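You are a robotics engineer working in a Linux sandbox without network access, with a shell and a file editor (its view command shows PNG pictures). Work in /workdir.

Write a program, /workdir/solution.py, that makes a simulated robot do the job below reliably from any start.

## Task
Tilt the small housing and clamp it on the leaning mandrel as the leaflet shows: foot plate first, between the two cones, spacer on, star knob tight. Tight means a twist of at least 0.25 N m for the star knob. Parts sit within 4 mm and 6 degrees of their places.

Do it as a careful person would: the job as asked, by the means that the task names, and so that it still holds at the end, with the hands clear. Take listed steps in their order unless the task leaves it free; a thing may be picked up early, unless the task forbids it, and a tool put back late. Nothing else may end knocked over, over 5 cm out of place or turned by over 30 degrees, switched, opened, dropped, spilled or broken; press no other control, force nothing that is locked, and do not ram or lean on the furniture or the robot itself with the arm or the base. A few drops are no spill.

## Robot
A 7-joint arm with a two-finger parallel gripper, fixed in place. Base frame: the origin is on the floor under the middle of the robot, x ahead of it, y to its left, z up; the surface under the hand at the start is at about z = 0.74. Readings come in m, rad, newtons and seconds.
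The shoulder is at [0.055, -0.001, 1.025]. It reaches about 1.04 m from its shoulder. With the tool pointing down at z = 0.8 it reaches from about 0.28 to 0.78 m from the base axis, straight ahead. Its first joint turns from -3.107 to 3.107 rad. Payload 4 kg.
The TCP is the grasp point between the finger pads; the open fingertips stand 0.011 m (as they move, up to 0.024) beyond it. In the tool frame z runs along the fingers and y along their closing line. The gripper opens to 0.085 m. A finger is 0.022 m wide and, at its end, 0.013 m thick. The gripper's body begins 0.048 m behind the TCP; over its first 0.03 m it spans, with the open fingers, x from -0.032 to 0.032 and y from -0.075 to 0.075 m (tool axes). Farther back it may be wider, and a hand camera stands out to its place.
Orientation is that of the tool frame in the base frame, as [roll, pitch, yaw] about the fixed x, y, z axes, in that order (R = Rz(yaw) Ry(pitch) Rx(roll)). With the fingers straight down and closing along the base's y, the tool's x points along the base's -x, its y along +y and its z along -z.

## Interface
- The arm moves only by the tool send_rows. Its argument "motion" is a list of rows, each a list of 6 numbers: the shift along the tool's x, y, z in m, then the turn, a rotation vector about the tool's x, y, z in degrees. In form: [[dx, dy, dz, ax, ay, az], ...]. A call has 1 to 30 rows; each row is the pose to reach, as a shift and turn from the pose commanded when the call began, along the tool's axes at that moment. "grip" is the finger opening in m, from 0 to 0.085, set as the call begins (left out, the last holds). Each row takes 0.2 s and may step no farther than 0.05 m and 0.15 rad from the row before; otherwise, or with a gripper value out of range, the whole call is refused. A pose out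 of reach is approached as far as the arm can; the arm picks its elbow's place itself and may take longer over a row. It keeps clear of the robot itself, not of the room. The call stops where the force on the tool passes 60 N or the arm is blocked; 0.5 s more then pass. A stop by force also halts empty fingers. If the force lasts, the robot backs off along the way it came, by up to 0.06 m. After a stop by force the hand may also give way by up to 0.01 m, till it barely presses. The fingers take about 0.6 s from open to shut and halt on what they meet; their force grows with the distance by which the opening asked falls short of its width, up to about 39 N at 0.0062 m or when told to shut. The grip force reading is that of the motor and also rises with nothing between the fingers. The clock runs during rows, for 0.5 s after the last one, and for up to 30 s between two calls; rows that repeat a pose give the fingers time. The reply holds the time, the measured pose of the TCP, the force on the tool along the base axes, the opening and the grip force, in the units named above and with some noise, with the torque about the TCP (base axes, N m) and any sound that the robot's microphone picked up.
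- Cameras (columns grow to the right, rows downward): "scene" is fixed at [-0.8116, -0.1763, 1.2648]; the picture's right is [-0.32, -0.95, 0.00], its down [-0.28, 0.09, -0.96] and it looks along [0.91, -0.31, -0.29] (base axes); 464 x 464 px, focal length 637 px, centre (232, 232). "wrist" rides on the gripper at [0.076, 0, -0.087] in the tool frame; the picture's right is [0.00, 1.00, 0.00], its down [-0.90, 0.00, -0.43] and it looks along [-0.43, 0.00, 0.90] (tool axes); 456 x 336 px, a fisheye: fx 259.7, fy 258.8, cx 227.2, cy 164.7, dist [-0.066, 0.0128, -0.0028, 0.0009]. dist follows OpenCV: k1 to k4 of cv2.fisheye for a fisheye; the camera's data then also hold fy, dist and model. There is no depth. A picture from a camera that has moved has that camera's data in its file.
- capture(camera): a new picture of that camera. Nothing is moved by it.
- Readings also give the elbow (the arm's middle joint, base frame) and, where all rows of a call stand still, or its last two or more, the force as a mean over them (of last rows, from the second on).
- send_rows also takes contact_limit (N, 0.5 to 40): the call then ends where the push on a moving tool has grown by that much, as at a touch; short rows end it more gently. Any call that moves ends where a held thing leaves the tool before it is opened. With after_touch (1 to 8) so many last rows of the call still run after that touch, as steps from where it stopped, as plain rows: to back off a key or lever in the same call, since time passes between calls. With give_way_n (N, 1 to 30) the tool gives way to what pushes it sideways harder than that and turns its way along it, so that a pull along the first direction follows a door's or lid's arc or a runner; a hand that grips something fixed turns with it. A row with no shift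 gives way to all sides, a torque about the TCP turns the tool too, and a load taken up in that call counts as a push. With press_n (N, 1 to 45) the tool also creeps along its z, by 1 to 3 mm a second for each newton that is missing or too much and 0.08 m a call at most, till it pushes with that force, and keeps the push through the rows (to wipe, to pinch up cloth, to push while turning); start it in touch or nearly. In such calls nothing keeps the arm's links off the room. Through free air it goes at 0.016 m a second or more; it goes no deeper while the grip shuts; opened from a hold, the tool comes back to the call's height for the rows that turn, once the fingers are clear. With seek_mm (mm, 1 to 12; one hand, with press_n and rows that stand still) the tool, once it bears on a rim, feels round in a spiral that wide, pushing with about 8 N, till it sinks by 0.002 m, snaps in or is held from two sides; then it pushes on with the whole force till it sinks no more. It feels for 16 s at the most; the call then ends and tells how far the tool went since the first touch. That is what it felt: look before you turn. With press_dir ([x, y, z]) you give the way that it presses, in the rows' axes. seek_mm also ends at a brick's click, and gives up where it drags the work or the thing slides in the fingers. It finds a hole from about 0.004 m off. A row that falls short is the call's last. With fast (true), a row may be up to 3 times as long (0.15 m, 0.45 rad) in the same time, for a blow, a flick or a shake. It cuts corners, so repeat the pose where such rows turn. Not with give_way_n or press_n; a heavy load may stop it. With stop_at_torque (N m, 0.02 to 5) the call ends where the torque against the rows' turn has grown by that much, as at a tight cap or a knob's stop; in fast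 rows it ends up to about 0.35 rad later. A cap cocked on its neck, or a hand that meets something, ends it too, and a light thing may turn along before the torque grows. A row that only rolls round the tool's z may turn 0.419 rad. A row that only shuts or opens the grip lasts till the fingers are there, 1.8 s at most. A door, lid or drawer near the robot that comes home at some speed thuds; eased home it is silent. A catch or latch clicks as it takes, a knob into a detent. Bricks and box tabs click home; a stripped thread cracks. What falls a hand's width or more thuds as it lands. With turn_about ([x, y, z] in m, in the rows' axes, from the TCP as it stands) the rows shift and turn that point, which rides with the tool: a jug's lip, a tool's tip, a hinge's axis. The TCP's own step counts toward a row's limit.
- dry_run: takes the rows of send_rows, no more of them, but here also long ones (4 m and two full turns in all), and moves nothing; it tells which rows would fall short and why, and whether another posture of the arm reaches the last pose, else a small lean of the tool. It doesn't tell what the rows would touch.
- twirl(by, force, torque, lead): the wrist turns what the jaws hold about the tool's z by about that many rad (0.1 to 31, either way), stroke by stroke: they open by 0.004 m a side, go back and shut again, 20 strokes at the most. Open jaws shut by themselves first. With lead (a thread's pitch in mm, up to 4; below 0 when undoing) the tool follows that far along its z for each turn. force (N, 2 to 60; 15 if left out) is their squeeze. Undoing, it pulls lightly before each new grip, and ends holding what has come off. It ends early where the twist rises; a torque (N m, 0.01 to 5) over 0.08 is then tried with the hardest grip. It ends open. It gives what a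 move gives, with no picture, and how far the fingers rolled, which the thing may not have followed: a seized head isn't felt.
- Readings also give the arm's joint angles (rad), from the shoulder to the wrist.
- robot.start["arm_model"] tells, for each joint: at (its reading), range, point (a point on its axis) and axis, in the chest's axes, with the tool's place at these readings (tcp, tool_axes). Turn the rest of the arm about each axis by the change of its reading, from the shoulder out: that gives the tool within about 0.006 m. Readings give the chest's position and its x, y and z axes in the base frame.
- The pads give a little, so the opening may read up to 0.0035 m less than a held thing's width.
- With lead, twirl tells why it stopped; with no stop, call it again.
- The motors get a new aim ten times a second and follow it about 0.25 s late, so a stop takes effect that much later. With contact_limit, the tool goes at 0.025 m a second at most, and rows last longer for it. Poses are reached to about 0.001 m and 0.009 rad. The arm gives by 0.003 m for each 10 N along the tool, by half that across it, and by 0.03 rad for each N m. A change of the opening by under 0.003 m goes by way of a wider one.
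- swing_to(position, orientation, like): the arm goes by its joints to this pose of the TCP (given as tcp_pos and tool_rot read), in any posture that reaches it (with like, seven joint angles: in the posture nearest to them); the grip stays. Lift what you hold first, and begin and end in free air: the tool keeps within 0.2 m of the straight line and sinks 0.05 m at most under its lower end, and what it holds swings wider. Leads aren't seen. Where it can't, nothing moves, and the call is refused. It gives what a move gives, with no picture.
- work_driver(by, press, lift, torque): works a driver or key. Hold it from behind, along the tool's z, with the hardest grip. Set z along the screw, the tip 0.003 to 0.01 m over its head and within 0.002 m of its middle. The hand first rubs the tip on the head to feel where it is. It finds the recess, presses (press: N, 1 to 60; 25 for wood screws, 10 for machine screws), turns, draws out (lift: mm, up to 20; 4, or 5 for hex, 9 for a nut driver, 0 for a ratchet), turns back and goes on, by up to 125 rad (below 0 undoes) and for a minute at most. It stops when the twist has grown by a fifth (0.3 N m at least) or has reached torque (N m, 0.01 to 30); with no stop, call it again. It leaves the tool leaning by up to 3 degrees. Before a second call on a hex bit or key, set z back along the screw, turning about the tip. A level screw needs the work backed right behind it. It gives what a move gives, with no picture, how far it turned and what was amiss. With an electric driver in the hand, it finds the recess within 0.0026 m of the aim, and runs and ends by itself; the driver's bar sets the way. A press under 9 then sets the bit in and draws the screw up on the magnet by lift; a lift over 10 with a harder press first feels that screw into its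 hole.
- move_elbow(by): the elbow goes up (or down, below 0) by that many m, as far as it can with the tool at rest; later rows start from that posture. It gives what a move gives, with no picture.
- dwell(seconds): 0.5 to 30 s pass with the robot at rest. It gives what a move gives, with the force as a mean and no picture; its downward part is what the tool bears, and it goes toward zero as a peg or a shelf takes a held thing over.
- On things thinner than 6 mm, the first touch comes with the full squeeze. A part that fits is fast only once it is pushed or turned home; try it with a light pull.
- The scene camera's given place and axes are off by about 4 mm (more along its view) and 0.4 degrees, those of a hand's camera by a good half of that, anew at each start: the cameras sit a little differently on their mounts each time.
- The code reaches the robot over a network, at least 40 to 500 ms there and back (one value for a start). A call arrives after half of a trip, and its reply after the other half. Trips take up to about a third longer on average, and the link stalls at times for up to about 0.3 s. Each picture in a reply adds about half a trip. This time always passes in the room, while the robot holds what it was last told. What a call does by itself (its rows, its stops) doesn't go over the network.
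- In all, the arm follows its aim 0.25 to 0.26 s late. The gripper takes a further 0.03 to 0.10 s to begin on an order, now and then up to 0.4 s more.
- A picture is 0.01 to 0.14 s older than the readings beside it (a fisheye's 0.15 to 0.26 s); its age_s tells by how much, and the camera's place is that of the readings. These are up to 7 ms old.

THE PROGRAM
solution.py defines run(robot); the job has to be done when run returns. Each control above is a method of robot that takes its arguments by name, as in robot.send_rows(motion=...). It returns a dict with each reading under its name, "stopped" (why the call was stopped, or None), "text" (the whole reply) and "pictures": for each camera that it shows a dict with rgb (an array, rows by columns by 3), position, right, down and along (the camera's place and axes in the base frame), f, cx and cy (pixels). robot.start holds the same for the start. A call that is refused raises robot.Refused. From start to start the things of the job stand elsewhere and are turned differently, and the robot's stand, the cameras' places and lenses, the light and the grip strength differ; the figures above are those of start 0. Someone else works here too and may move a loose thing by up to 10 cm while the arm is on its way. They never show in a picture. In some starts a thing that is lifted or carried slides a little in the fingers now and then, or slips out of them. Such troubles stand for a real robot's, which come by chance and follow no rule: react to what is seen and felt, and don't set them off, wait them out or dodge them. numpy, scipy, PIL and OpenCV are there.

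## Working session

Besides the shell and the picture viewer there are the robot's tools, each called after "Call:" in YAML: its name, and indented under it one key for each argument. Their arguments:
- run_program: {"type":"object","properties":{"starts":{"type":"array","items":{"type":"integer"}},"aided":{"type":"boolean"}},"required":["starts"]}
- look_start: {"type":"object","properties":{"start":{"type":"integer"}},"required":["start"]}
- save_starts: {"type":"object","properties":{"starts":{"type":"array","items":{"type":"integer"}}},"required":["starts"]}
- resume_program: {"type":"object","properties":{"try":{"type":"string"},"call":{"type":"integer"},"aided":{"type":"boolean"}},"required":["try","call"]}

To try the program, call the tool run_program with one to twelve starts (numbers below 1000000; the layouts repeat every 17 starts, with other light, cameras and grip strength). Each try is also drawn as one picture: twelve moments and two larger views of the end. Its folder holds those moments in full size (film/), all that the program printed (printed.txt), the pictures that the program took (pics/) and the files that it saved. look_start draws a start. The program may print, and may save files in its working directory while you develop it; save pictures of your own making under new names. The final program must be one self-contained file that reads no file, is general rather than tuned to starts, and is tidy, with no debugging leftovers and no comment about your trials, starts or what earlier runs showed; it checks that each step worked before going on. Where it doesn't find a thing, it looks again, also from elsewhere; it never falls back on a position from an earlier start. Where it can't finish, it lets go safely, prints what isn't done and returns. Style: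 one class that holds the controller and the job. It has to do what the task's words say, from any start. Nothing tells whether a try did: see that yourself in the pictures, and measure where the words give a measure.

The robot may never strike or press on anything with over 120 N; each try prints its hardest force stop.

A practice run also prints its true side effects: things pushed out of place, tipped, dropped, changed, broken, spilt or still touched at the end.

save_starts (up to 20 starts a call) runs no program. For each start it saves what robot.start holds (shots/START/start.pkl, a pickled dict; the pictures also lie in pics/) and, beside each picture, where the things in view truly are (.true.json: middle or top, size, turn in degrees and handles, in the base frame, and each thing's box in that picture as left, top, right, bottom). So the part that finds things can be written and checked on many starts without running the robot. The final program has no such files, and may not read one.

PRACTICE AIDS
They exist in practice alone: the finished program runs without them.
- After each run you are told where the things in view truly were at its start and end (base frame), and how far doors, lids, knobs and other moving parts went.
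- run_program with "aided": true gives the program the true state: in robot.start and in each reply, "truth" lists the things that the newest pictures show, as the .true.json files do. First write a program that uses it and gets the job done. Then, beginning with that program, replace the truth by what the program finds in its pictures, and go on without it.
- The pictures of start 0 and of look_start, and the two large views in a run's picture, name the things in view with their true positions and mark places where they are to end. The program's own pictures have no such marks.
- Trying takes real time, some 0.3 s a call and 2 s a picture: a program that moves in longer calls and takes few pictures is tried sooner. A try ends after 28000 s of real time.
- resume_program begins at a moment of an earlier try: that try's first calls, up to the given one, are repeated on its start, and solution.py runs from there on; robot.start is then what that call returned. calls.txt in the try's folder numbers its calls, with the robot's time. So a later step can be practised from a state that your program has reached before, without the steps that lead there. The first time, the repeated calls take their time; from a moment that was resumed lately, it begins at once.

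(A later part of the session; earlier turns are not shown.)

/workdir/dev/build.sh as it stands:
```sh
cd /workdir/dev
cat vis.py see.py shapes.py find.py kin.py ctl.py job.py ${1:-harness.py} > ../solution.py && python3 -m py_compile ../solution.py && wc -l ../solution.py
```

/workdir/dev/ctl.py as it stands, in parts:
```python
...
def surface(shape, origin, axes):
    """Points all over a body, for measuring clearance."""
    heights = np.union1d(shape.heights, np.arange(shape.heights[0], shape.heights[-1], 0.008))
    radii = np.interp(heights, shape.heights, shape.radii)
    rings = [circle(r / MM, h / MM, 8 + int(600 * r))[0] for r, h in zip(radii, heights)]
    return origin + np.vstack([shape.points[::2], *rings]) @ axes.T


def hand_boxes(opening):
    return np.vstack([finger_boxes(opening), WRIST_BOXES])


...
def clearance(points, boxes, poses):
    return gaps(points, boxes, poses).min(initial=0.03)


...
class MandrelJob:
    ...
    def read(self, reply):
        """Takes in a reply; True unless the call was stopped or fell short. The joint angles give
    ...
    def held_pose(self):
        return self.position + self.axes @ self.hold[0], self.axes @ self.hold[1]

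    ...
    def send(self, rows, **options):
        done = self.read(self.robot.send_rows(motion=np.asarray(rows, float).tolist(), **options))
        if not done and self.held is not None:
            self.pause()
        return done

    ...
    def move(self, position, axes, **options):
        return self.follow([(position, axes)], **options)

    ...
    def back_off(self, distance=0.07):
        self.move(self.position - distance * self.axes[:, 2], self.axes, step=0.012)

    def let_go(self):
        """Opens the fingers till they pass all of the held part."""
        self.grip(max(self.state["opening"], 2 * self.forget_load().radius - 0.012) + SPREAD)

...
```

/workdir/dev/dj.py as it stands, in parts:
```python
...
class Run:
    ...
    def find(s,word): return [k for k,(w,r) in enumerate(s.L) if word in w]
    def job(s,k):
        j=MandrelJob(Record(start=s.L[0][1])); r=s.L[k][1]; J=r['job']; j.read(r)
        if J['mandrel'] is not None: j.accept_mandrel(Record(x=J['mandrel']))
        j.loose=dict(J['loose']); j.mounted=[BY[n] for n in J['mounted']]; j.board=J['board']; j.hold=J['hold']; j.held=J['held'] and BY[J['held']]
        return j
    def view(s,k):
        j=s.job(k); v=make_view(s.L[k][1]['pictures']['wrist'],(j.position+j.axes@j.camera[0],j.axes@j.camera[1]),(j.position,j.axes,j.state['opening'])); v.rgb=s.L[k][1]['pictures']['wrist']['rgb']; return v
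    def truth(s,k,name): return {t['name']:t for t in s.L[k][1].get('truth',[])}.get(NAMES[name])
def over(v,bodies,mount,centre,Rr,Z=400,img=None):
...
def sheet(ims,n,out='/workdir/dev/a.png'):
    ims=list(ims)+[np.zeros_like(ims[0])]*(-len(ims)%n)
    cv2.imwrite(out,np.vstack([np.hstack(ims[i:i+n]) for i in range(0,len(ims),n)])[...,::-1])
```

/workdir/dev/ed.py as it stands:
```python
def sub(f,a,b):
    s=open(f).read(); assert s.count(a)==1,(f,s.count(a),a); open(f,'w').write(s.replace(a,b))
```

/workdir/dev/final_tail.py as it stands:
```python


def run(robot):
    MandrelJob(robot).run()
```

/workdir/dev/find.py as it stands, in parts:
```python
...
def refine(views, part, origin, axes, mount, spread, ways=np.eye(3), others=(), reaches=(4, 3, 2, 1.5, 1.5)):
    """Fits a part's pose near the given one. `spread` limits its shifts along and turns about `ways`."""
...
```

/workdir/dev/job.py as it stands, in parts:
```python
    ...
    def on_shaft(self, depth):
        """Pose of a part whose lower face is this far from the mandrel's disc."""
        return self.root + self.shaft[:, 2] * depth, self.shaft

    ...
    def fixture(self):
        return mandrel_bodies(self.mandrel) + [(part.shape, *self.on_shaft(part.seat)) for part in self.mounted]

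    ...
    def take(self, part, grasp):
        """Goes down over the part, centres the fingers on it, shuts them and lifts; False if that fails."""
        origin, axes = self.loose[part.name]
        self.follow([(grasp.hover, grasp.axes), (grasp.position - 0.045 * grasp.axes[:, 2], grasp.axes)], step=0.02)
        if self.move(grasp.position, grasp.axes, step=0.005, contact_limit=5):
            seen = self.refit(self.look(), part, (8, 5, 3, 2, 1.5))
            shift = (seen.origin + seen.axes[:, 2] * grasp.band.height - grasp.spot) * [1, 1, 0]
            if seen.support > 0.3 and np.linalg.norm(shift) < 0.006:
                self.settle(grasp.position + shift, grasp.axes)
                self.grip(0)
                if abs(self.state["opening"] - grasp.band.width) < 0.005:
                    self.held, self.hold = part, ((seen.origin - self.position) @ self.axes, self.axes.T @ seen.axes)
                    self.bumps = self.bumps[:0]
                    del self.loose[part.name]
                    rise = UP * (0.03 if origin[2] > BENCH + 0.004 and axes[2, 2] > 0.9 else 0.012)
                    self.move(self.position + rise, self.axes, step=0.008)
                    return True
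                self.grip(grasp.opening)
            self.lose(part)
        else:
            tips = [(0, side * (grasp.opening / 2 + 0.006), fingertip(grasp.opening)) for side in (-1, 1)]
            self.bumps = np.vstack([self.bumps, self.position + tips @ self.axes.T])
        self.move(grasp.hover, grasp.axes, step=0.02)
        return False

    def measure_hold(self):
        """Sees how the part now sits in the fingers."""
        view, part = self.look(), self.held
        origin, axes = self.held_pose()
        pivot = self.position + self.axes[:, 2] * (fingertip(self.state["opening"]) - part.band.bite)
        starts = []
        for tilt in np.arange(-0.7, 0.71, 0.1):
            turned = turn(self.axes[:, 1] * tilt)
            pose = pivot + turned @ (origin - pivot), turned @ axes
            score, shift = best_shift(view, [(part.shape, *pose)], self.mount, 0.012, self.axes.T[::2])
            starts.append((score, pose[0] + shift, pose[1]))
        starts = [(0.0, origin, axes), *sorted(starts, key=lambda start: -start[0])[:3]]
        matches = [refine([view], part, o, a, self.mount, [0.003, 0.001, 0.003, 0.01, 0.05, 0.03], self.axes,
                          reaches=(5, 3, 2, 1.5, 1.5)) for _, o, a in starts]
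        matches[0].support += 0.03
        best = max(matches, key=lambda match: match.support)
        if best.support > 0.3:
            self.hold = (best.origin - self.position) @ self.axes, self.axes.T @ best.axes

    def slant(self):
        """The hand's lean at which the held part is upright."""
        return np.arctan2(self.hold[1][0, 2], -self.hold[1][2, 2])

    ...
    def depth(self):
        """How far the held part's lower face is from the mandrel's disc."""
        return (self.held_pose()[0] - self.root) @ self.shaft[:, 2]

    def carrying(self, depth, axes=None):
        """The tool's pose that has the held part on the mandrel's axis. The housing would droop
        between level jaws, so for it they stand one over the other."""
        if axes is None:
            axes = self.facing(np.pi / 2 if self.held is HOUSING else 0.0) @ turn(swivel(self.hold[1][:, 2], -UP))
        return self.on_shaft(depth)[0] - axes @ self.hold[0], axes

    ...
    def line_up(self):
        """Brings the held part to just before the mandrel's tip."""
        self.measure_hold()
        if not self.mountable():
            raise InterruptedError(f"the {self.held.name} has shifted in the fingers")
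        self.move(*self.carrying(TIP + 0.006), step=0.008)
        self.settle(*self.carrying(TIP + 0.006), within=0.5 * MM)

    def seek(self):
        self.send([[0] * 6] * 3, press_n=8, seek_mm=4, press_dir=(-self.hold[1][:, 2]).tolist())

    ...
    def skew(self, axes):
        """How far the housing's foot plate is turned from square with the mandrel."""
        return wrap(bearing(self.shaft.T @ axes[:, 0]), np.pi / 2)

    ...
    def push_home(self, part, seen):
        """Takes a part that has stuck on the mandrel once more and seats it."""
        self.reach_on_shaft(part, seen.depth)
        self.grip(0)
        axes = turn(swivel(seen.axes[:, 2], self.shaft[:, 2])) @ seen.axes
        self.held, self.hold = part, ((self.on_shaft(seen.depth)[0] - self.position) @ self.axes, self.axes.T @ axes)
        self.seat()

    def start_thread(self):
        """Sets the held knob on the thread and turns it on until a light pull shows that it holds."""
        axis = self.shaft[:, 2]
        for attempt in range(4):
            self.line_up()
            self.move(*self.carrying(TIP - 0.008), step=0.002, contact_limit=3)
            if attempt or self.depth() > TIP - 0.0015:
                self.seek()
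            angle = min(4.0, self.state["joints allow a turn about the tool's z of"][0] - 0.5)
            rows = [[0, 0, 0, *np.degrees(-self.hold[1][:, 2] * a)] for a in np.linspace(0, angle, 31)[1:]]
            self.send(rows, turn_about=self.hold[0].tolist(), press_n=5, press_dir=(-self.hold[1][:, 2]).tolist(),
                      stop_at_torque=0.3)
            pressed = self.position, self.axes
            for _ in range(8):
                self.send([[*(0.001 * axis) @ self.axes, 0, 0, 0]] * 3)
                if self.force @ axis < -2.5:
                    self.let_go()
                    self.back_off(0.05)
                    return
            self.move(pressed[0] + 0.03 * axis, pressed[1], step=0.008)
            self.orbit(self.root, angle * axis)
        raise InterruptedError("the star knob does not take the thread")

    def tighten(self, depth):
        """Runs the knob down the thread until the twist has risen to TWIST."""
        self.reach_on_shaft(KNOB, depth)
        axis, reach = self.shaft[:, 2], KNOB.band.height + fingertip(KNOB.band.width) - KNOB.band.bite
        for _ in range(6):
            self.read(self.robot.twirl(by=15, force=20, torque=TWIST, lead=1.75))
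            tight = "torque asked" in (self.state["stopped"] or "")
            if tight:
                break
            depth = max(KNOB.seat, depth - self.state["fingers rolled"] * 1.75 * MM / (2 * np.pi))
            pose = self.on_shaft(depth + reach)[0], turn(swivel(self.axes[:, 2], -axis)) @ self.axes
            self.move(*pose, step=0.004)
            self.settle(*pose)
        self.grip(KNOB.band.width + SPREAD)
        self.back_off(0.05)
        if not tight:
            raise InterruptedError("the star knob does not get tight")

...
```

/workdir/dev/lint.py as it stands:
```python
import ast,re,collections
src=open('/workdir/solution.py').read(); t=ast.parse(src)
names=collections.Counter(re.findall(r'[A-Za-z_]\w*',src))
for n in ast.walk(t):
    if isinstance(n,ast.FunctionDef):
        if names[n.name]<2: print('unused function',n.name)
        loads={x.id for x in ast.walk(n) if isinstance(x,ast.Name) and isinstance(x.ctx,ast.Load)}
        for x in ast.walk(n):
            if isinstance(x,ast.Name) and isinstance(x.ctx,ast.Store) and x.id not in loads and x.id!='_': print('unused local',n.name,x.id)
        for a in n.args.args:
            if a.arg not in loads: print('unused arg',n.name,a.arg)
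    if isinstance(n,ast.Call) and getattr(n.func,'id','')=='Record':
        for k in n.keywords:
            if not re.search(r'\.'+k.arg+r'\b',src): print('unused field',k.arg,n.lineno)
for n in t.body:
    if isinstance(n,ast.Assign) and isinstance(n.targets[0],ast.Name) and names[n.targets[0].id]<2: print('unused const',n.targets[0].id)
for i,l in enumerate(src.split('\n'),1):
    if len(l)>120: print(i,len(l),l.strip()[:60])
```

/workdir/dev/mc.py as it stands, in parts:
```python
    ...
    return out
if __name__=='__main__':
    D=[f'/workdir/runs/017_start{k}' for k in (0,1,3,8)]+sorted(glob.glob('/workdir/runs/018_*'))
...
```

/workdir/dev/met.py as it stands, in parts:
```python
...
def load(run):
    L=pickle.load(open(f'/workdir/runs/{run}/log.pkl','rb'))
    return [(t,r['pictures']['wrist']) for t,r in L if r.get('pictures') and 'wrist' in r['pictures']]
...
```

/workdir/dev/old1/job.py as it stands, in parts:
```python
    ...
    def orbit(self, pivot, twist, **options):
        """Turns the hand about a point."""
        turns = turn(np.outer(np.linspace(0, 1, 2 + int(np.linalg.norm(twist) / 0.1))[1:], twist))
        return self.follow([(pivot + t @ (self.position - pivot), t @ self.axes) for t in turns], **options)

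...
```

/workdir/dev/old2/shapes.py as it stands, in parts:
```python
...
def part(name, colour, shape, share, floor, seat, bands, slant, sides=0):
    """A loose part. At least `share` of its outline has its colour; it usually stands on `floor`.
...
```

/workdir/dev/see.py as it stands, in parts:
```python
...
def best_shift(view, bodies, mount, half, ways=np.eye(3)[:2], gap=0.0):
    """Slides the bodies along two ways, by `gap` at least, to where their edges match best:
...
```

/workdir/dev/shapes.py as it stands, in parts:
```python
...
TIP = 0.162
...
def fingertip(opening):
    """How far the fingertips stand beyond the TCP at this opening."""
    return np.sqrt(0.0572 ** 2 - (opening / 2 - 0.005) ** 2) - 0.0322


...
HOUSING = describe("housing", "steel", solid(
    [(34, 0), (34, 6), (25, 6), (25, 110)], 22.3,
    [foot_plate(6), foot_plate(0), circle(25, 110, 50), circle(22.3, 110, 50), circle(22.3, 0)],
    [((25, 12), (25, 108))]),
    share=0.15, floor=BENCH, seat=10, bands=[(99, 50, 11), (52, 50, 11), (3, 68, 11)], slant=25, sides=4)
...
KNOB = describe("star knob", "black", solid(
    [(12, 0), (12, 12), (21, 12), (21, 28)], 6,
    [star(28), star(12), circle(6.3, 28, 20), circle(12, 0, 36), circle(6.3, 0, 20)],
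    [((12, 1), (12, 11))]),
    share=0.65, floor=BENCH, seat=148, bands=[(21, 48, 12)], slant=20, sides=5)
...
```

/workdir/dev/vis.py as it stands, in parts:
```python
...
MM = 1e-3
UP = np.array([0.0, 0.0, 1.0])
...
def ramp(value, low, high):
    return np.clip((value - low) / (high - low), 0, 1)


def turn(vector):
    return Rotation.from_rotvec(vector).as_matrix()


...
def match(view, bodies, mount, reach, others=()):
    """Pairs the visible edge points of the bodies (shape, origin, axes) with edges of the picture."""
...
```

View /workdir/dev/a.png

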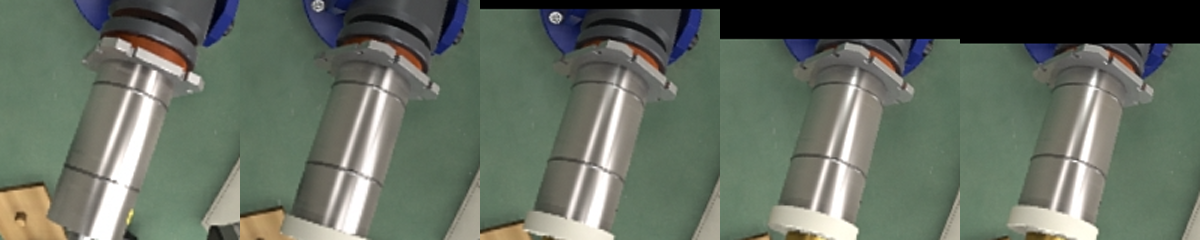

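```bash
cd /workdir/dev; cat > v6.py <<'E'
from dj import *
R=Run('024_start70005'); ims=[]
for k in range(14,22):
    j=R.job(k); v=R.view(k); best=None
    for roll in np.arange(6)*np.pi/12:
        o,a=j.on_shaft(0.012); m=refine([v],HOUSING,o,a@turn(UP*roll),j.mount,[0.002,0.002,0.002,0.01,0.01,0.15],j.shaft)
        if best is None or m.support>best.support: best=m
    w=j.loose.get('white cone')
    print(k,R.L[k][0][:20],R.L[k][1]['job']['n'],round(best.support,2),round(np.degrees(j.skew(best.axes))),w and ((w[0]-j.root)@turn(UP*j.mandrel[3])*1e3).round())
C=pickle.load(open('/workdir/runs/024_start70005/calls.pkl','rb'))
j=R.job(14); pts=np.vstack([surface(*b) for b in j.fixture()])
for c in C:
    if 90<c[0]<130:
        j.read(c[4]); print(c[0],c[1][:14],round(clearance(pts,hand_boxes(c[4]['opening']),[(j.position,j.axes)])*1e3),'F%.0f'%np.linalg.norm(c[4]['contact_force']),end=' | ')
R=Run('024_start70009')
ks=[k for k in range(1,len(R.L)) if 150<R.L[k][1]['job']['n']<202]
for k in ks:
    j=R.job(k); v=R.view(k); k2=min(k+1,len(R.L)-1)
    pose=j.held_pose() if j.held else j.loose.get('star knob') or R.job(ks[2]).loose['star knob']
    print(k,R.L[k][0],R.L[k][1]['job']['n'],pose[1][:,2], j.axes[:,2])
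    ims.append(over(v,[(KNOB.shape,*pose)],j.mount,pose[0]+pose[1][:,2]*0.014,70 if j.held or 'take' in R.L[k][0] else 45,300))
sheet(ims,4)
E
python3 v6.py
```

```text
14 fetch/put_on 83 0.0 0 [365.  41. -95.]
15 take/fetch/put_on 87 0.0 0 [365.  42. -95.]
16 look_at/examine/loca 100 0.0 0 None
17 look_at/examine/loca 105 0.0 0 None
18 fetch/put_on 111 0.46 14 [220.  27. -93.]
19 take/fetch/put_on 115 0.0 0 [218.  26. -93.]
20 measure_hold/line_up 122 0.68 -24 None
21 look_at/inspect/put_ 135 0.91 -25 None
91 grip/take/fetc 30 F0 | 92 take/fetch 30 F0 | 93 carry/put_on 30 F2 | 94 back_off/free_ 30 F0 | 95 grip/free_hand 30 F1 | 96 travel/look_at 30 F2 | 97 travel/look_at 30 F1 | 98 travel/look_at 30 F1 | 99 pause/look_at/ 30 F0 | 101 travel/look_at 30 F1 | 102 travel/look_at 30 F1 | 103 travel/look_at 30 F1 | 104 pause/look_at/ 30 F1 | 106 travel/fetch/p 30 F1 | 107 travel/fetch/p 30 F1 | 108 travel/fetch/p 22 F1 | 109 grip/fetch/put 25 F1 | 110 pause/fetch/pu 25 F0 | 112 take/fetch/put 16 F1 | 113 take/fetch 10 F1 | 114 pause/take/fet 10 F1 | 116 settle/take/fe 12 F1 | 117 grip/take/fetc 11 F1 | 118 take/fetch 12 F1 | 119 carry/put_on 30 F0 | 120 carry/put_on 30 F0 | 121 pause/measure_ 30 F0 | 123 line_up/slide_ 30 F1 | 124 settle/line_up 30 F2 | 125 settle/line_up 30 F1 | 126 settle/line_up 30 F1 | 127 settle/line_up 30 F1 | 128 push/slide_on 21 F4 | 129 push/seat 2 F7 | 24 look_at/examine/locate/fetch 156 [-0.147  0.684  0.714] [-0.238  0.177 -0.955]
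25 look_at/examine/locate/fetch 162 [-0.147  0.684  0.714] [ 0.113 -0.275 -0.955]
26 fetch/put_on 168 [-0.147  0.684  0.714] [ 0.222 -0.525 -0.822]
27 take/fetch/put_on 172 [-0.146  0.685  0.714] [ 0.227 -0.52  -0.823]
28 measure_hold/line_up/start_thread/put_on 179 [ 0.204 -0.739  0.642] [-0.224  0.849 -0.479]
29 measure_hold/line_up/start_thread/put_on 199 [ 0.209 -0.73   0.651] [-0.118  0.432 -0.894]
```

View /workdir/dev/a.png

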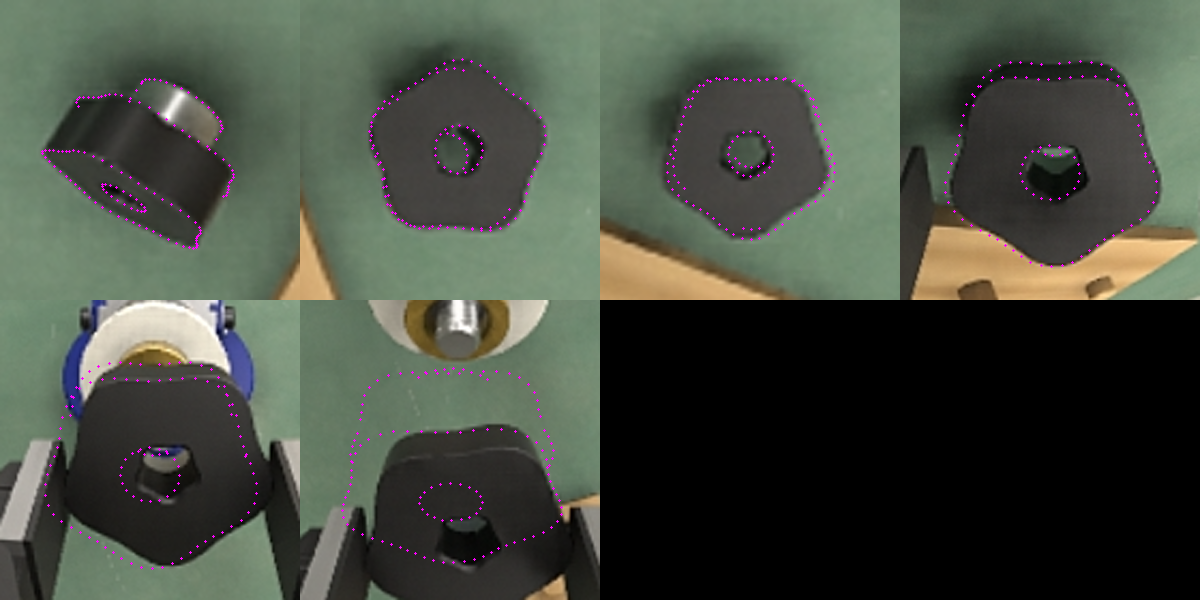

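```bash
cd /workdir/dev; python3 - <<'E'
from ed import sub
sub('job.py','''                    self.held, self.hold = part, ((seen.origin - self.position) @ self.axes, self.axes.T @ seen.axes)
''','''                    self.note_hold(part, seen.origin, seen.axes)
''')
sub('job.py','''        self.held, self.hold = part, ((self.on_shaft(seen.depth)[0] - self.position) @ self.axes, self.axes.T @ axes)
''','''        self.held, self.hold = part, ((self.on_shaft(seen.depth)[0] - self.position) @ self.axes, self.axes.T @ axes)
''')
sub('job.py','''    def measure_hold(self):''','''    def note_hold(self, part, origin, axes, height):
        """Notes a part as held; the jaws have drawn it to their middle at this height over its lower face."""
        offset, attitude = (origin - self.position) @ self.axes, self.axes.T @ axes
        offset[1] = -attitude[1, 2] * height
        self.held, self.hold = part, (offset, attitude)

    def measure_hold(self):''')
sub('job.py','self.note_hold(part, seen.origin, seen.axes)','self.note_hold(part, seen.origin, seen.axes, grasp.band.height)')
E
cat > v7.py <<'E'
from dj import *
import glob
from multiprocessing import Pool
def one(d):
    R=Run(os.path.basename(d)); out=[]
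    for k in R.find('measure_hold'):
        res=[]
        for centre in (0,1):
            j=R.job(k); v=R.view(k); j.look=lambda:v; p=j.held; h0=j.hold
            if abs(j.state['opening']-p.band.width)>0.005 or 'line_up' not in R.L[k][0]: break
            if centre: j.note_hold(p,*j.held_pose(),p.band.height)
            j.measure_hold(); m=refine([v],p,*j.held_pose(),j.mount,[1e-5]*6,reaches=(1.5,))
            res.append((j.hold,m.support))
        if res:
            (a,sa),(b,sb)=res
            out.append((np.linalg.norm(a[0]-b[0])*1e3,R.name,k,p.name,'y0 %.1f'%(1e3*(h0[0]+h0[1][:,2]*p.band.height)[1]),(a[0]*1e3).round(1),round(sa,2),(b[0]*1e3).round(1),round(sb,2),'moved %.1f'%(1e3*np.linalg.norm(b[0]-h0[0]))))
    return out
if __name__=='__main__':
    O=[o for x in Pool(2).map(one,sorted(glob.glob('/workdir/runs/02[234]_*'))) for o in x]
    O.sort(key=lambda o:-o[0]); print(len(O))
    for o in O[:6]: print('%.1f'%o[0],*o[1:])
    print('lowest support')
    for o in sorted(O,key=lambda o:o[8])[:6]: print('%.1f'%o[0],*o[1:])
    print('most moved')
    for o in sorted(O,key=lambda o:-float(o[9][6:]))[:8]: print('%.1f'%o[0],*o[1:])
E
time python3 v7.py
```

```text
184
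27.5 024_start70009 28 star knob y0 -3.5 [26.9 -3.5 35.9] 0.34 [-0.1 -0.  39.7] 0.8 moved 4.0
25.6 024_start70009 29 star knob y0 -3.2 [26.9 -3.5 35.9] 0.13 [ 1.9 -0.3 40. ] 0.63 moved 25.6
5.7 023_start114 29 star knob y0 0.3 [-5.   0.4 33. ] 0.56 [-0.3  0.2 29.9] 0.48 moved 1.7
5.0 024_start70003 28 star knob y0 -0.5 [-1.8  0.3 31.9] 0.46 [-5.9  0.7 34.9] 0.47 moved 5.9
4.9 023_start113 45 star knob y0 1.1 [-0.4  0.8 31.7] 0.48 [-4.4  0.4 34.6] 0.47 moved 4.3
4.3 022_start101 20 white cone y0 0.6 [ 1.7  0.5 37.1] 0.77 [ 5.   0.3 34.4] 0.73 moved 5.7
lowest support
5.0 024_start70003 28 star knob y0 -0.5 [-1.8  0.3 31.9] 0.46 [-5.9  0.7 34.9] 0.47 moved 5.9
4.9 023_start113 45 star knob y0 1.1 [-0.4  0.8 31.7] 0.48 [-4.4  0.4 34.6] 0.47 moved 4.3
0.9 023_start2001 12 housing y0 0.7 [ 39.   -0.9 102.7] 0.47 [ 39.7  -1.2 102.1] 0.47 moved 1.3
5.7 023_start114 29 star knob y0 0.3 [-5.   0.4 33. ] 0.56 [-0.3  0.2 29.9] 0.48 moved 1.7
1.1 022_start111 24 star knob y0 0.5 [ 1.   0.7 29.6] 0.65 [ 1.6  0.3 28.8] 0.6 moved 2.3
0.7 024_start70007 25 star knob y0 1.5 [-0.5  0.8 31.3] 0.67 [-0.8  0.3 31.6] 0.61 moved 1.4
most moved
25.6 024_start70009 29 star knob y0 -3.2 [26.9 -3.5 35.9] 0.13 [ 1.9 -0.3 40. ] 0.63 moved 25.6
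0.1 024_start70009 12 housing y0 1.0 [-12.9  -0.4 123.4] 0.68 [-12.9  -0.3 123.5] 0.68 moved 14.7
0.6 023_start115 12 housing y0 -0.7 [ -1.7  -0.2 116.2] 0.62 [ -1.3  -0.6 116.3] 0.62 moved 6.9
0.2 022_start101 8 orange cone y0 0.2 [-1.5  0.4 45.3] 0.92 [-1.5  0.4 45.5] 0.92 moved 6.0
0.1 023_start118 38 housing y0 0.0 [  0.    0.6 115.2] 0.64 [ -0.    0.6 115.2] 0.67 moved 6.0
5.0 024_start70003 28 star knob y0 -0.5 [-1.8  0.3 31.9] 0.46 [-5.9  0.7 34.9] 0.47 moved 5.9
0.2 023_start112 20 spacer y0 -0.3 [-3.7 -0.2 30. ] 0.81 [-3.8 -0.1 30.2] 0.81 moved 5.8
4.3 022_start101 20 white cone y0 0.6 [ 1.7  0.5 37.1] 0.77 [ 5.   0.3 34.4] 0.73 moved 5.7
real	0m32.255s
user	0m57.913s
sys	0m2.679s
```

```bash
cd /workdir/dev; cat > v8.py <<'E'
from dj import *
ims=[]
for run,k in (('023_start114',29),('024_start70003',28),('023_start113',45),('022_start101',20)):
    R=Run(run); j=R.job(k); v=R.view(k); j.look=lambda:v; p=j.held
    c=j.held_pose(); c=c[0]+c[1][:,2]*0.014
    j.note_hold(p,*j.held_pose(),p.band.height)
    a=over(v,[(p.shape,*j.held_pose())],j.mount,c,80,300)
    j.measure_hold(); ims.append((a,over(v,[(p.shape,*j.held_pose())],j.mount,c,80,300))); print(j.hold[0]*1e3,np.degrees(j.slant()))
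sheet([x[0] for x in ims]+[x[1] for x in ims],4)
E
python3 v8.py
```

```text
[-0.271  0.229 29.875] -0.5461474252193655
[-5.881  0.717 34.86 ] 3.0664622244811155
[-4.374  0.408 34.585] 4.298011180862219
[ 5.039  0.301 34.382] -5.242846944809268
```

View /workdir/dev/a.png

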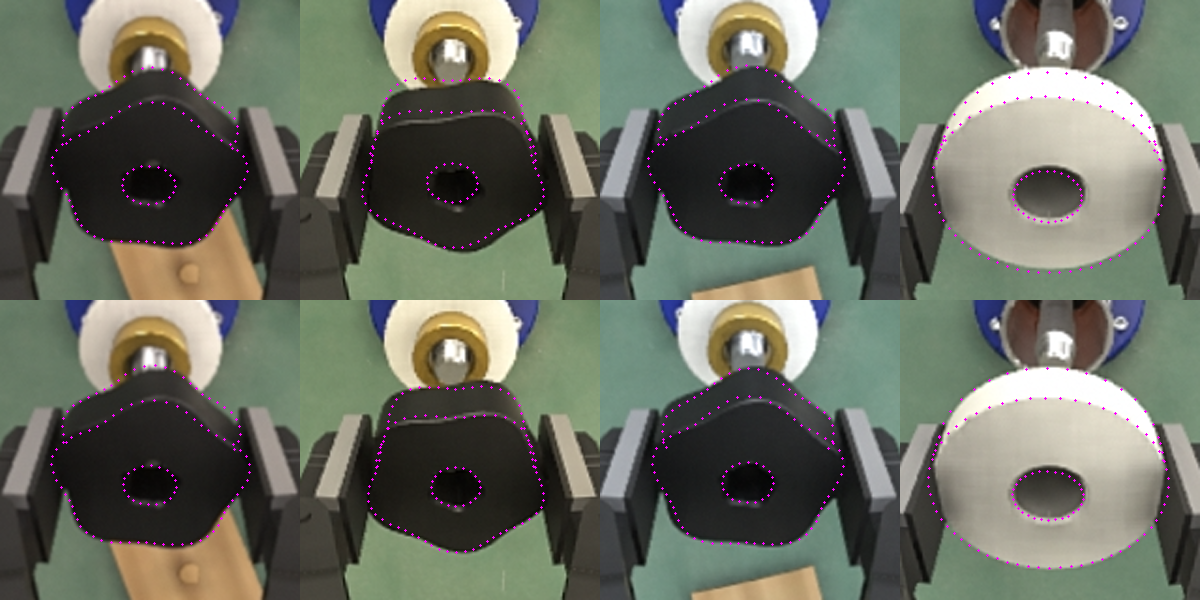

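```bash
cd /workdir/dev; cat > v9.py <<'E'
from dj import *
import glob
from multiprocessing import Pool
def one(d):
    R=Run(os.path.basename(d)); out=[]
    for k in R.find('measure_hold/line_up'):
        j=R.job(k); p=j.held
        if abs(j.state['opening']-p.band.width)>0.005: continue
        view=R.view(k); j.note_hold(p,*j.held_pose(),p.band.height); self=j; part=p
        origin, axes = self.held_pose()
        pivot = self.position + self.axes[:, 2] * (fingertip(self.state["opening"]) - part.band.bite)
        starts = []
        for tilt in np.arange(-0.7, 0.71, 0.1):
            turned = turn(self.axes[:, 1] * tilt)
            pose = pivot + turned @ (origin - pivot), turned @ axes
            score, shift = best_shift(view, [(part.shape, *pose)], self.mount, 0.012, self.axes.T[::2])
            starts.append((score, pose[0] + shift, pose[1]))
        starts = [(0.0, origin, axes), *sorted(starts, key=lambda start: -start[0])[:3]]
        t=R.truth(k,p.name); row=[]
        for roll in (0.03,0.1):
            M=[refine([view], part, o, a, self.mount, [0.003, 0.001, 0.003, 0.01, 0.05, roll], self.axes, reaches=(5, 3, 2, 1.5, 1.5)) for _, o, a in starts]
            row.append([(m.support,np.linalg.norm(m.origin-origin),(m.origin+m.axes[:,2]*p.height/2-t['centre'])@j.axes if t else None) for m in M])
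        out.append((R.name,k,p.name,row,t and (origin+axes[:,2]*p.height/2-t['centre'])@j.axes))
    return out
if __name__=='__main__':
    O=[o for x in Pool(2).map(one,[d for d in sorted(glob.glob('/workdir/runs/0*')) if d.split('/')[-1][:3] in('017','018','019','020','022','023','024')]) for o in x]
    pickle.dump(O,open('v9.pkl','wb'))
E
python3 v9.py; cat > v10.py <<'E'
import pickle,numpy as np
np.set_printoptions(suppress=True,precision=1,linewidth=150)
O=pickle.load(open('v9.pkl','rb'))
for name in ('orange cone','housing','white cone','spacer','star knob'):
    Q=[o for o in O if o[2]==name and o[4] is not None]
    P=np.array([o[4] for o in Q])*1e3
    print(name,len(Q),'prior med',np.median(P,0),'|dev| 90%',np.percentile(np.abs(P-np.median(P,0)),90,axis=0),'max',np.abs(P-np.median(P,0)).max(0))
    for r in (0,1):
        for lab,f in (('old',lambda i,m:m[0]+0.03*(i==0)),('pen',lambda i,m:m[0]-min(20*m[1],0.1))):
            E=np.array([max(enumerate(o[3][r]),key=lambda im:f(*im))[1][2] for o in Q])*1e3; D=np.abs(E-np.median(E,0))
            A=[max(enumerate(o[3][r]),key=lambda im:f(*im))[1] for o in O if o[2]==name]
            print('   ',r,lab,'med',np.median(E,0),'90%',np.percentile(D,90,axis=0),'max',D.max(0),'| all: moved>3.5mm',sum(a[1]>0.0035 for a in A),'of',len(A),'min support %.2f'%min(a[0] for a in A))
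E
python3 v10.py
```

```text
orange cone 35 prior med [-0.5  0.4  0.2] |dev| 90% [2.5 1.4 1.8] max [3.7 2.2 4.1]
    0 old med [-0.7  0.4  1. ] 90% [1.9 1.4 1.7] max [2.4 1.9 3.6] | all: moved>3.5mm 4 of 71 min support 0.83
    0 pen med [-0.7  0.4  1. ] 90% [1.9 1.4 1.7] max [2.4 1.9 3.6] | all: moved>3.5mm 4 of 71 min support 0.84
    1 old med [-0.7  0.4  1. ] 90% [1.9 1.4 1.7] max [2.4 1.9 3.6] | all: moved>3.5mm 4 of 71 min support 0.84
    1 pen med [-0.7  0.4  1. ] 90% [1.9 1.4 1.7] max [2.5 1.9 3.6] | all: moved>3.5mm 3 of 71 min support 0.85
housing 34 prior med [-0.2  0.2  0. ] |dev| 90% [1.9 1.2 1.9] max [ 3.   1.4 12.5]
    0 old med [-0.5  0.4 -0.1] 90% [1.6 1.2 2.2] max [3.1 1.9 4. ] | all: moved>3.5mm 5 of 70 min support 0.47
    0 pen med [-0.4  0.4 -0.1] 90% [1.6 1.1 2.1] max [3.  1.9 4.1] | all: moved>3.5mm 5 of 70 min support 0.47
    1 old med [-0.4  0.4 -0. ] 90% [1.6 1.2 2.1] max [3.  1.6 3.9] | all: moved>3.5mm 5 of 70 min support 0.50
    1 pen med [-0.4  0.4 -0.1] 90% [1.6 1.2 2.1] max [2.9 1.8 4. ] | all: moved>3.5mm 5 of 70 min support 0.50
white cone 33 prior med [-0.2 -0.   0.4] |dev| 90% [2.  1.5 2.1] max [3.3 1.9 3.9]
    0 old med [-0.7  0.3  0.7] 90% [2.1 1.4 2.3] max [3.6 2.1 4.5] | all: moved>3.5mm 2 of 69 min support 0.68
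    0 pen med [-0.7  0.4  0.6] 90% [2.  1.4 2.2] max [3.6 2.  4.2] | all: moved>3.5mm 0 of 69 min support 0.67
    1 old med [-0.7  0.3  0.7] 90% [2.5 1.4 2.5] max [3.6 2.2 5.2] | all: moved>3.5mm 3 of 69 min support 0.67
    1 pen med [-0.7  0.3  0.6] 90% [2.1 1.4 2.1] max [3.6 2.  5.2] | all: moved>3.5mm 0 of 69 min support 0.68
spacer 33 prior med [0.1 0.3 0.4] |dev| 90% [1.9 1.3 1.7] max [2.6 2.2 3.4]
    0 old med [-1.3  0.5  2. ] 90% [2.  1.1 2.3] max [2.7 2.7 4.4] | all: moved>3.5mm 17 of 69 min support 0.69
    0 pen med [-1.3  0.5  1.7] 90% [1.8 1.1 1.8] max [2.7 2.7 4.7] | all: moved>3.5mm 15 of 69 min support 0.69
    1 old med [-1.4  0.5  2.1] 90% [1.8 1.1 2.1] max [2.6 2.8 4.3] | all: moved>3.5mm 17 of 69 min support 0.69
    1 pen med [-1.4  0.5  1.7] 90% [1.9 1.1 1.8] max [2.6 2.8 4.7] | all: moved>3.5mm 15 of 69 min support 0.69
star knob 35 prior med [-0.3 -0.2  0.9] |dev| 90% [2.1 1.1 1.9] max [2.6 2.1 4.3]
    0 old med [-0.9  0.2  1.4] 90% [1.8 1.2 2.2] max [3.  1.8 3.9] | all: moved>3.5mm 5 of 75 min support 0.44
    0 pen med [-0.8  0.2  1.4] 90% [1.9 1.2 2.1] max [2.9 1.7 3.8] | all: moved>3.5mm 1 of 75 min support 0.44
    1 old med [-0.9  0.2  1.4] 90% [1.8 1.2 2.2] max [2.1 1.7 3.9] | all: moved>3.5mm 1 of 75 min support 0.72
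    1 pen med [-0.9  0.2  1.4] 90% [1.8 1.2 2.1] max [2.5 1.7 3.7] | all: moved>3.5mm 1 of 75 min support 0.72
```

```bash
cd /workdir/dev; python3 - <<'E'
from ed import sub
sub('job.py','''[0.003, 0.001, 0.003, 0.01, 0.05, 0.03], self.axes,''','''[0.003, 0.001, 0.003, 0.01, 0.05, 0.1], self.axes,''')
sub('job.py','''        matches[0].support += 0.03
        best = max(matches, key=lambda match: match.support)
        if best.support > 0.3:''','''        best = max(matches, key=lambda match: match.support - 0.1 * ramp(np.linalg.norm(match.origin - origin), 0, 0.005))
        if best.support > 0.4:''')
s=open('job.py').read()
a=s.index('    def start_thread'); b=s.index('    def tighten')
s=s[:a]+'''    def start_thread(self):
        """Sets the held knob on the thread and turns it on until a light pull shows that it holds."""
        axis = self.shaft[:, 2]
        for attempt in range(4):
            self.line_up()
            self.move(*self.carrying(TIP - 0.008), step=0.002, contact_limit=3)
            if attempt or self.depth() > TIP - 0.0015:
                self.seek()
            angle = min(4.0, self.state["joints allow a turn about the tool's z of"][0] - 0.5)
            rows = [[0, 0, 0, *np.degrees(-self.hold[1][:, 2] * a)] for a in np.linspace(0, angle, 31)[1:]]
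            self.send(rows, turn_about=self.hold[0].tolist(), press_n=5, press_dir=(-self.hold[1][:, 2]).tolist(),
                      stop_at_torque=0.3)
            pressed = self.axes
            if self.depth() > TIP - 0.01 and self.resists_pull():
                self.let_go()
                self.back_off(0.05)
                return
            self.move(self.position + (TIP + 0.03 - self.depth()) * axis, pressed, step=0.008)
            self.orbit(self.root, angle * axis)
        raise InterruptedError("the star knob does not take the thread")

    def resists_pull(self):
        """Draws the held part up the mandrel by small steps; True if it is held back."""
        for _ in range(8):
            self.send([[*(MM * self.shaft[:, 2]) @ self.axes, 0, 0, 0]] * 3)
            if self.force @ self.shaft[:, 2] < -2.5:
                return True
        return False

'''+s[b:]
open('job.py','w').write(s)
sub('job.py','''        best = max(matches, key=lambda match: match.support - 0.1 * ramp(np.linalg.norm(match.origin - origin), 0, 0.005))
''','''        best = max(matches, key=lambda match: match.support - min(20 * np.linalg.norm(match.origin - origin), 0.1))
''')
E
cat > v11.py <<'E'
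from dj import *
import glob
out=[]
for d in sorted(glob.glob('/workdir/runs/02[0234]_*')):
    R=Run(os.path.basename(d)); C=pickle.load(open(d+'/calls.pkl','rb'))
    for c in C:
        if c[1].startswith('start_thread') and 'turn_about' in c[3]:
            k=[k for k in range(1,len(R.L)) if R.L[k][1]['job']['n']>c[0]][0]; j=R.job(k); j.held=None; j.read(c[4]); j.hold=R.job(k).hold
            out.append((round(j.depth()*1e3,1),R.name[4:],c[0]))
out.sort(); print(len(out),out[:5],out[-3:])
E
python3 v11.py; sh build.sh final_tail.py; python3 lint.py; sh build.sh
```

```text
53 [(np.float64(146.5), 'start70009', 207), (np.float64(154.9), 'start112', 173), (np.float64(154.9), 'start3002', 176), (np.float64(155.0), 'start46', 215), (np.float64(155.5), 'start114', 207)] [(np.float64(159.7), 'start70005', 211), (np.float64(159.9), 'start104', 192), (np.float64(160.6), 'start101', 264)]
1576 ../solution.py
unused function __init__
1642 ../solution.py
```

Call:
run_program:
  starts: [70009,80001,80002,80003,80004,80005,80006,80007,80008,80009,80010,80011]

```text
start 70009: the program ran to its end; ended at 390 s after 221 calls; force stops 0; side effects: pm knob on the floor; picture: runs/025_start70009/film.png
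truly, at the start (base frame, m): orange cone middle [0.551, 0.233, 0.776], turned -60.0 degrees; small housing middle [0.371, 0.354, 0.795], turned -41.0 degrees; white cone middle [0.592, 0.162, 0.766], turned -60.0 degrees; brass spacer middle [0.637, 0.086, 0.757], turned -60.0 degrees; star knob middle [0.751, 0.23, 0.754], turned 107.0 degrees
truly, at the end (base frame, m): orange cone middle [0.444, 0.418, 0.862], turned 57.0 degrees; small housing middle [0.452, 0.39, 0.886], turned -75.0 degrees; white cone middle [0.461, 0.353, 0.919], turned 24.0 degrees; brass spacer middle [0.466, 0.335, 0.935], turned 99.0 degrees
Trouble: the spacer slipped out of the fingers.
Trouble: the star knob slipped out of the fingers.
Stopped: the star knob was not found. Not fixed in place: star knob.
cpu 21

start 80001: the program ran to its end; ended at 1058 s after 467 calls; force stops 0; side effects: none; picture: runs/025_start80001/film.png
truly, at the start (base frame, m): orange cone middle [0.544, 0.184, 0.776], turned -38.0 degrees; small housing middle [0.257, 0.528, 0.795], turned 138.0 degrees; white cone middle [0.609, 0.134, 0.766], turned -38.0 degrees; brass spacer middle [0.679, 0.08, 0.757], turned -38.0 degrees; star knob middle [0.673, 0.233, 0.754], turned 61.0 degrees
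truly, at the end (base frame, m): orange cone middle [0.479, 0.454, 0.862], turned -130.0 degrees; small housing middle [0.487, 0.425, 0.886], turned 108.0 degrees; white cone middle [0.497, 0.389, 0.918], turned 42.0 degrees; brass spacer middle [0.501, 0.37, 0.934], turned 53.0 degrees; star knob middle [0.506, 0.354, 0.949], turned -150.0 degrees; leaflet middle [0.726, 0.554, 0.873], turned -63.0 degrees; peg board middle [0.611, 0.132, 0.757], turned -38.0 degrees
Trouble: the orange cone slipped out of the fingers.
Trouble: the orange cone slipped out of the fingers.
Trouble: the orange cone slipped out of the fingers.
Trouble: the orange cone slipped out of the fingers.
Trouble: the star knob slipped out of the fingers.
Done: the housing is clamped on the mandrel and the star knob is tight.
cpu 53

start 80002: the program ran to its end; ended at 492 s after 178 calls; force stops 0; side effects: none; picture: runs/025_start80002/film.png
truly, at the start (base frame, m): orange cone middle [0.168, -0.47, 0.776], turned 175.0 degrees; small housing middle [0.298, -0.504, 0.795], turned -84.0 degrees; white cone middle [0.086, -0.463, 0.766], turned 175.0 degrees; brass spacer middle [0.024, -0.474, 0.757], turned -38.0 degrees; star knob middle [0.111, -0.715, 0.754], turned 48.0 degrees
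truly, at the end (base frame, m): small housing middle [0.356, -0.595, 0.886], turned 60.0 degrees; white cone middle [0.323, -0.576, 0.918], turned -174.0 degrees; brass spacer middle [0.307, -0.566, 0.934], turned -15.0 degrees; star knob middle [0.292, -0.558, 0.949], turned 58.0 degrees; peg board middle [0.084, -0.462, 0.757], turned 175.0 degrees
Done: the housing is clamped on the mandrel and the star knob is tight.
cpu 15

start 80003: the program ran to its end; ended at 536 s after 199 calls; force stops 0; side effects: none; picture: runs/025_start80003/film.png
truly, at the start (base frame, m): orange cone middle [0.519, 0.293, 0.776], turned -68.0 degrees; small housing middle [0.337, 0.383, 0.795], turned -149.0 degrees; white cone middle [0.55, 0.216, 0.766], turned -68.0 degrees; brass spacer middle [0.582, 0.135, 0.757], turned -68.0 degrees; star knob middle [0.638, 0.386, 0.754], turned -64.0 degrees
truly, at the end (base frame, m): orange cone middle [0.373, 0.56, 0.862], turned -33.0 degrees; small housing middle [0.381, 0.531, 0.886], turned -166.0 degrees; white cone middle [0.39, 0.495, 0.918], turned 19.0 degrees; brass spacer middle [0.395, 0.476, 0.935], turned 20.0 degrees; star knob middle [0.4, 0.46, 0.949], turned -10.0 degrees; leaflet middle [0.657, 0.662, 0.873], turned -57.0 degrees
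Done: the housing is clamped on the mandrel and the star knob is tight.
cpu 16

start 80004: the program ran to its end; ended at 527 s after 183 calls; force stops 0; side effects: none; picture: runs/025_start80004/film.png
truly, at the start (base frame, m): orange cone middle [0.301, 0.25, 0.776], turned -37.0 degrees; small housing middle [0.181, 0.615, 0.795], turned 125.0 degrees; white cone middle [0.367, 0.201, 0.766], turned -37.0 degrees; brass spacer middle [0.438, 0.149, 0.757], turned -37.0 degrees; star knob middle [0.551, 0.202, 0.754], turned -133.0 degrees; peg board middle [0.369, 0.199, 0.757], turned -37.0 degrees
truly, at the end (base frame, m): orange cone middle [0.338, 0.454, 0.862], turned 38.0 degrees; small housing middle [0.345, 0.425, 0.886], turned 103.0 degrees; white cone middle [0.355, 0.389, 0.918], turned 28.0 degrees; brass spacer middle [0.36, 0.37, 0.935], turned 45.0 degrees; star knob middle [0.364, 0.354, 0.949], turned -95.0 degrees; peg board middle [0.369, 0.2, 0.757], turned -37.0 degrees
Done: the housing is clamped on the mandrel and the star knob is tight.
cpu 13

start 80005: the program ran to its end; ended at 535 s after 206 calls; force stops 0; side effects: none; picture: runs/025_start80005/film.png
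truly, at the start (base frame, m): orange cone middle [0.551, 0.233, 0.776], turned -60.0 degrees; small housing middle [0.371, 0.354, 0.795], turned -41.0 degrees; white cone middle [0.592, 0.162, 0.766], turned -60.0 degrees; brass spacer middle [0.637, 0.086, 0.757], turned -60.0 degrees; star knob middle [0.751, 0.23, 0.754], turned 107.0 degrees
truly, at the end (base frame, m): orange cone middle [0.444, 0.418, 0.862], turned 47.0 degrees; small housing middle [0.451, 0.39, 0.886], turned -75.0 degrees; white cone middle [0.461, 0.353, 0.918], turned 25.0 degrees; brass spacer middle [0.466, 0.335, 0.934], turned 24.0 degrees; star knob middle [0.47, 0.319, 0.949], turned 169.0 degrees; peg board middle [0.594, 0.159, 0.757], turned -60.0 degrees
Done: the housing is clamped on the mandrel and the star knob is tight.
cpu 15

start 80006: the program ran to its end; ended at 637 s after 249 calls; force stops 0; side effects: none; picture: runs/025_start80006/film.png
truly, at the start (base frame, m): orange cone middle [0.409, 0.201, 0.776], turned -53.0 degrees; small housing middle [0.133, 0.533, 0.795], turned -15.0 degrees; white cone middle [0.458, 0.136, 0.766], turned -53.0 degrees; brass spacer middle [0.529, 0.079, 0.757], turned -106.0 degrees; star knob middle [0.579, 0.328, 0.754], turned 10.0 degrees; peg board middle [0.46, 0.133, 0.757], turned -53.0 degrees; leaflet middle [0.66, 0.519, 0.873], turned -50.0 degrees
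truly, at the end (base frame, m): orange cone middle [0.338, 0.454, 0.862], turned 58.0 degrees; small housing middle [0.345, 0.425, 0.886], turned -70.0 degrees; white cone middle [0.355, 0.389, 0.918], turned 149.0 degrees; brass spacer middle [0.36, 0.37, 0.935], turned -19.0 degrees; star knob middle [0.364, 0.354, 0.949], turned 40.0 degrees; leaflet middle [0.66, 0.519, 0.873], turned -50.0 degrees; peg board middle [0.46, 0.133, 0.757], turned -53.0 degrees
Trouble: the white cone slipped out of the fingers.
Trouble: the white cone slipped out of the fingers.
Done: the housing is clamped on the mandrel and the star knob is tight.
cpu 23

start 80007: the program ran to its end; ended at 485 s after 185 calls; force stops 0; side effects: none; picture: runs/025_start80007/film.png
truly, at the start (base frame, m): orange cone middle [0.436, 0.29, 0.776], turned -38.0 degrees; small housing middle [0.277, 0.461, 0.795], turned 74.0 degrees; white cone middle [0.5, 0.239, 0.766], turned -38.0 degrees; brass spacer middle [0.569, 0.185, 0.757], turned -38.0 degrees; star knob middle [0.668, 0.221, 0.754], turned -44.0 degrees
truly, at the end (base frame, m): orange cone middle [0.444, 0.489, 0.862], turned 59.0 degrees; small housing middle [0.451, 0.461, 0.886], turned 15.0 degrees; white cone middle [0.461, 0.424, 0.918], turned 30.0 degrees; brass spacer middle [0.466, 0.405, 0.934], turned 29.0 degrees; star knob middle [0.47, 0.39, 0.949], turned 15.0 degrees; peg board middle [0.502, 0.237, 0.757], turned -38.0 degrees; leaflet middle [0.744, 0.561, 0.873], turned -53.0 degrees
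Done: the housing is clamped on the mandrel and the star knob is tight.
cpu 13

start 80008: the program ran to its end; ended at 762 s after 318 calls; force stops 0; side effects: none; picture: runs/025_start80008/film.png
truly, at the start (base frame, m): orange cone middle [0.405, 0.296, 0.776], turned -32.0 degrees; small housing middle [0.199, 0.49, 0.795], turned 110.0 degrees; white cone middle [0.474, 0.253, 0.766], turned -32.0 degrees; brass spacer middle [0.549, 0.207, 0.757], turned -32.0 degrees; star knob middle [0.601, 0.366, 0.754], turned 12.0 degrees; peg board middle [0.477, 0.252, 0.757], turned -32.0 degrees
truly, at the end (base frame, m): orange cone middle [0.408, 0.524, 0.862], turned 44.0 degrees; small housing middle [0.416, 0.496, 0.886], turned 14.0 degrees; white cone middle [0.426, 0.459, 0.918], turned 33.0 degrees; brass spacer middle [0.431, 0.441, 0.934], turned 46.0 degrees; star knob middle [0.435, 0.425, 0.949], turned -77.0 degrees; peg board middle [0.477, 0.251, 0.757], turned -32.0 degrees
Trouble: the star knob slipped out of the fingers.
Done: the housing is clamped on the mandrel and the star knob is tight.
cpu 34

start 80009: the program ran to its end; ended at 543 s after 214 calls; force stops 0; side effects: none; picture: runs/025_start80009/film.png
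truly, at the start (base frame, m): orange cone middle [0.327, 0.323, 0.776], turned -51.0 degrees; small housing middle [0.142, 0.618, 0.795], turned -15.0 degrees; white cone middle [0.379, 0.26, 0.766], turned -51.0 degrees; brass spacer middle [0.434, 0.192, 0.757], turned -51.0 degrees; star knob middle [0.487, 0.304, 0.754], turned -100.0 degrees
truly, at the end (base frame, m): orange cone middle [0.302, 0.56, 0.862], turned -29.0 degrees; small housing middle [0.31, 0.531, 0.886], turned -75.0 degrees; white cone middle [0.32, 0.495, 0.918], turned 21.0 degrees; brass spacer middle [0.325, 0.476, 0.935], turned 23.0 degrees; star knob middle [0.329, 0.46, 0.949], turned -45.0 degrees; leaflet middle [0.537, 0.685, 0.873], turned -53.0 degrees; peg board middle [0.38, 0.257, 0.757], turned -51.0 degrees
Done: the housing is clamped on the mandrel and the star knob is tight.
cpu 20

start 80010: the program ran to its end; ended at 574 s after 232 calls; force stops 0; side effects: none; picture: runs/025_start80010/film.png
truly, at the start (base frame, m): orange cone middle [0.439, 0.299, 0.776], turned -60.0 degrees; small housing middle [0.169, 0.675, 0.795], turned 19.0 degrees; white cone middle [0.48, 0.228, 0.766], turned -60.0 degrees; brass spacer middle [0.527, 0.18, 0.757], turned 71.0 degrees; star knob middle [0.688, 0.316, 0.754], turned -76.0 degrees; peg board middle [0.482, 0.225, 0.757], turned -60.0 degrees
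truly, at the end (base frame, m): orange cone middle [0.373, 0.489, 0.862], turned 60.0 degrees; small housing middle [0.381, 0.461, 0.886], turned -73.0 degrees; white cone middle [0.39, 0.424, 0.918], turned 36.0 degrees; brass spacer middle [0.395, 0.405, 0.935], turned 131.0 degrees; star knob middle [0.4, 0.39, 0.949], turned -9.0 degrees; peg board middle [0.481, 0.225, 0.757], turned -60.0 degrees
Trouble: the spacer slipped out of the fingers.
Done: the housing is clamped on the mandrel and the star knob is tight.
cpu 19

start 80011: the program ran to its end; ended at 562 s after 221 calls; force stops 0; side effects: none; picture: runs/025_start80011/film.png
truly, at the start (base frame, m): orange cone middle [0.475, 0.261, 0.776], turned -50.0 degrees; small housing middle [0.246, 0.398, 0.795], turned 12.0 degrees; white cone middle [0.527, 0.197, 0.766], turned -50.0 degrees; brass spacer middle [0.564, 0.146, 0.757], turned -21.0 degrees; star knob middle [0.586, 0.384, 0.754], turned -49.0 degrees
truly, at the end (base frame, m): orange cone middle [0.373, 0.489, 0.862], turned 58.0 degrees; small housing middle [0.381, 0.46, 0.886], turned -77.0 degrees; white cone middle [0.39, 0.424, 0.918], turned 48.0 degrees; brass spacer middle [0.396, 0.405, 0.935], turned 128.0 degrees; star knob middle [0.4, 0.389, 0.949], turned 21.0 degrees; leaflet middle [0.662, 0.544, 0.873], turned -41.0 degrees; peg board middle [0.528, 0.195, 0.757], turned -50.0 degrees
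Done: the housing is clamped on the mandrel and the star knob is tight.
cpu 13
```

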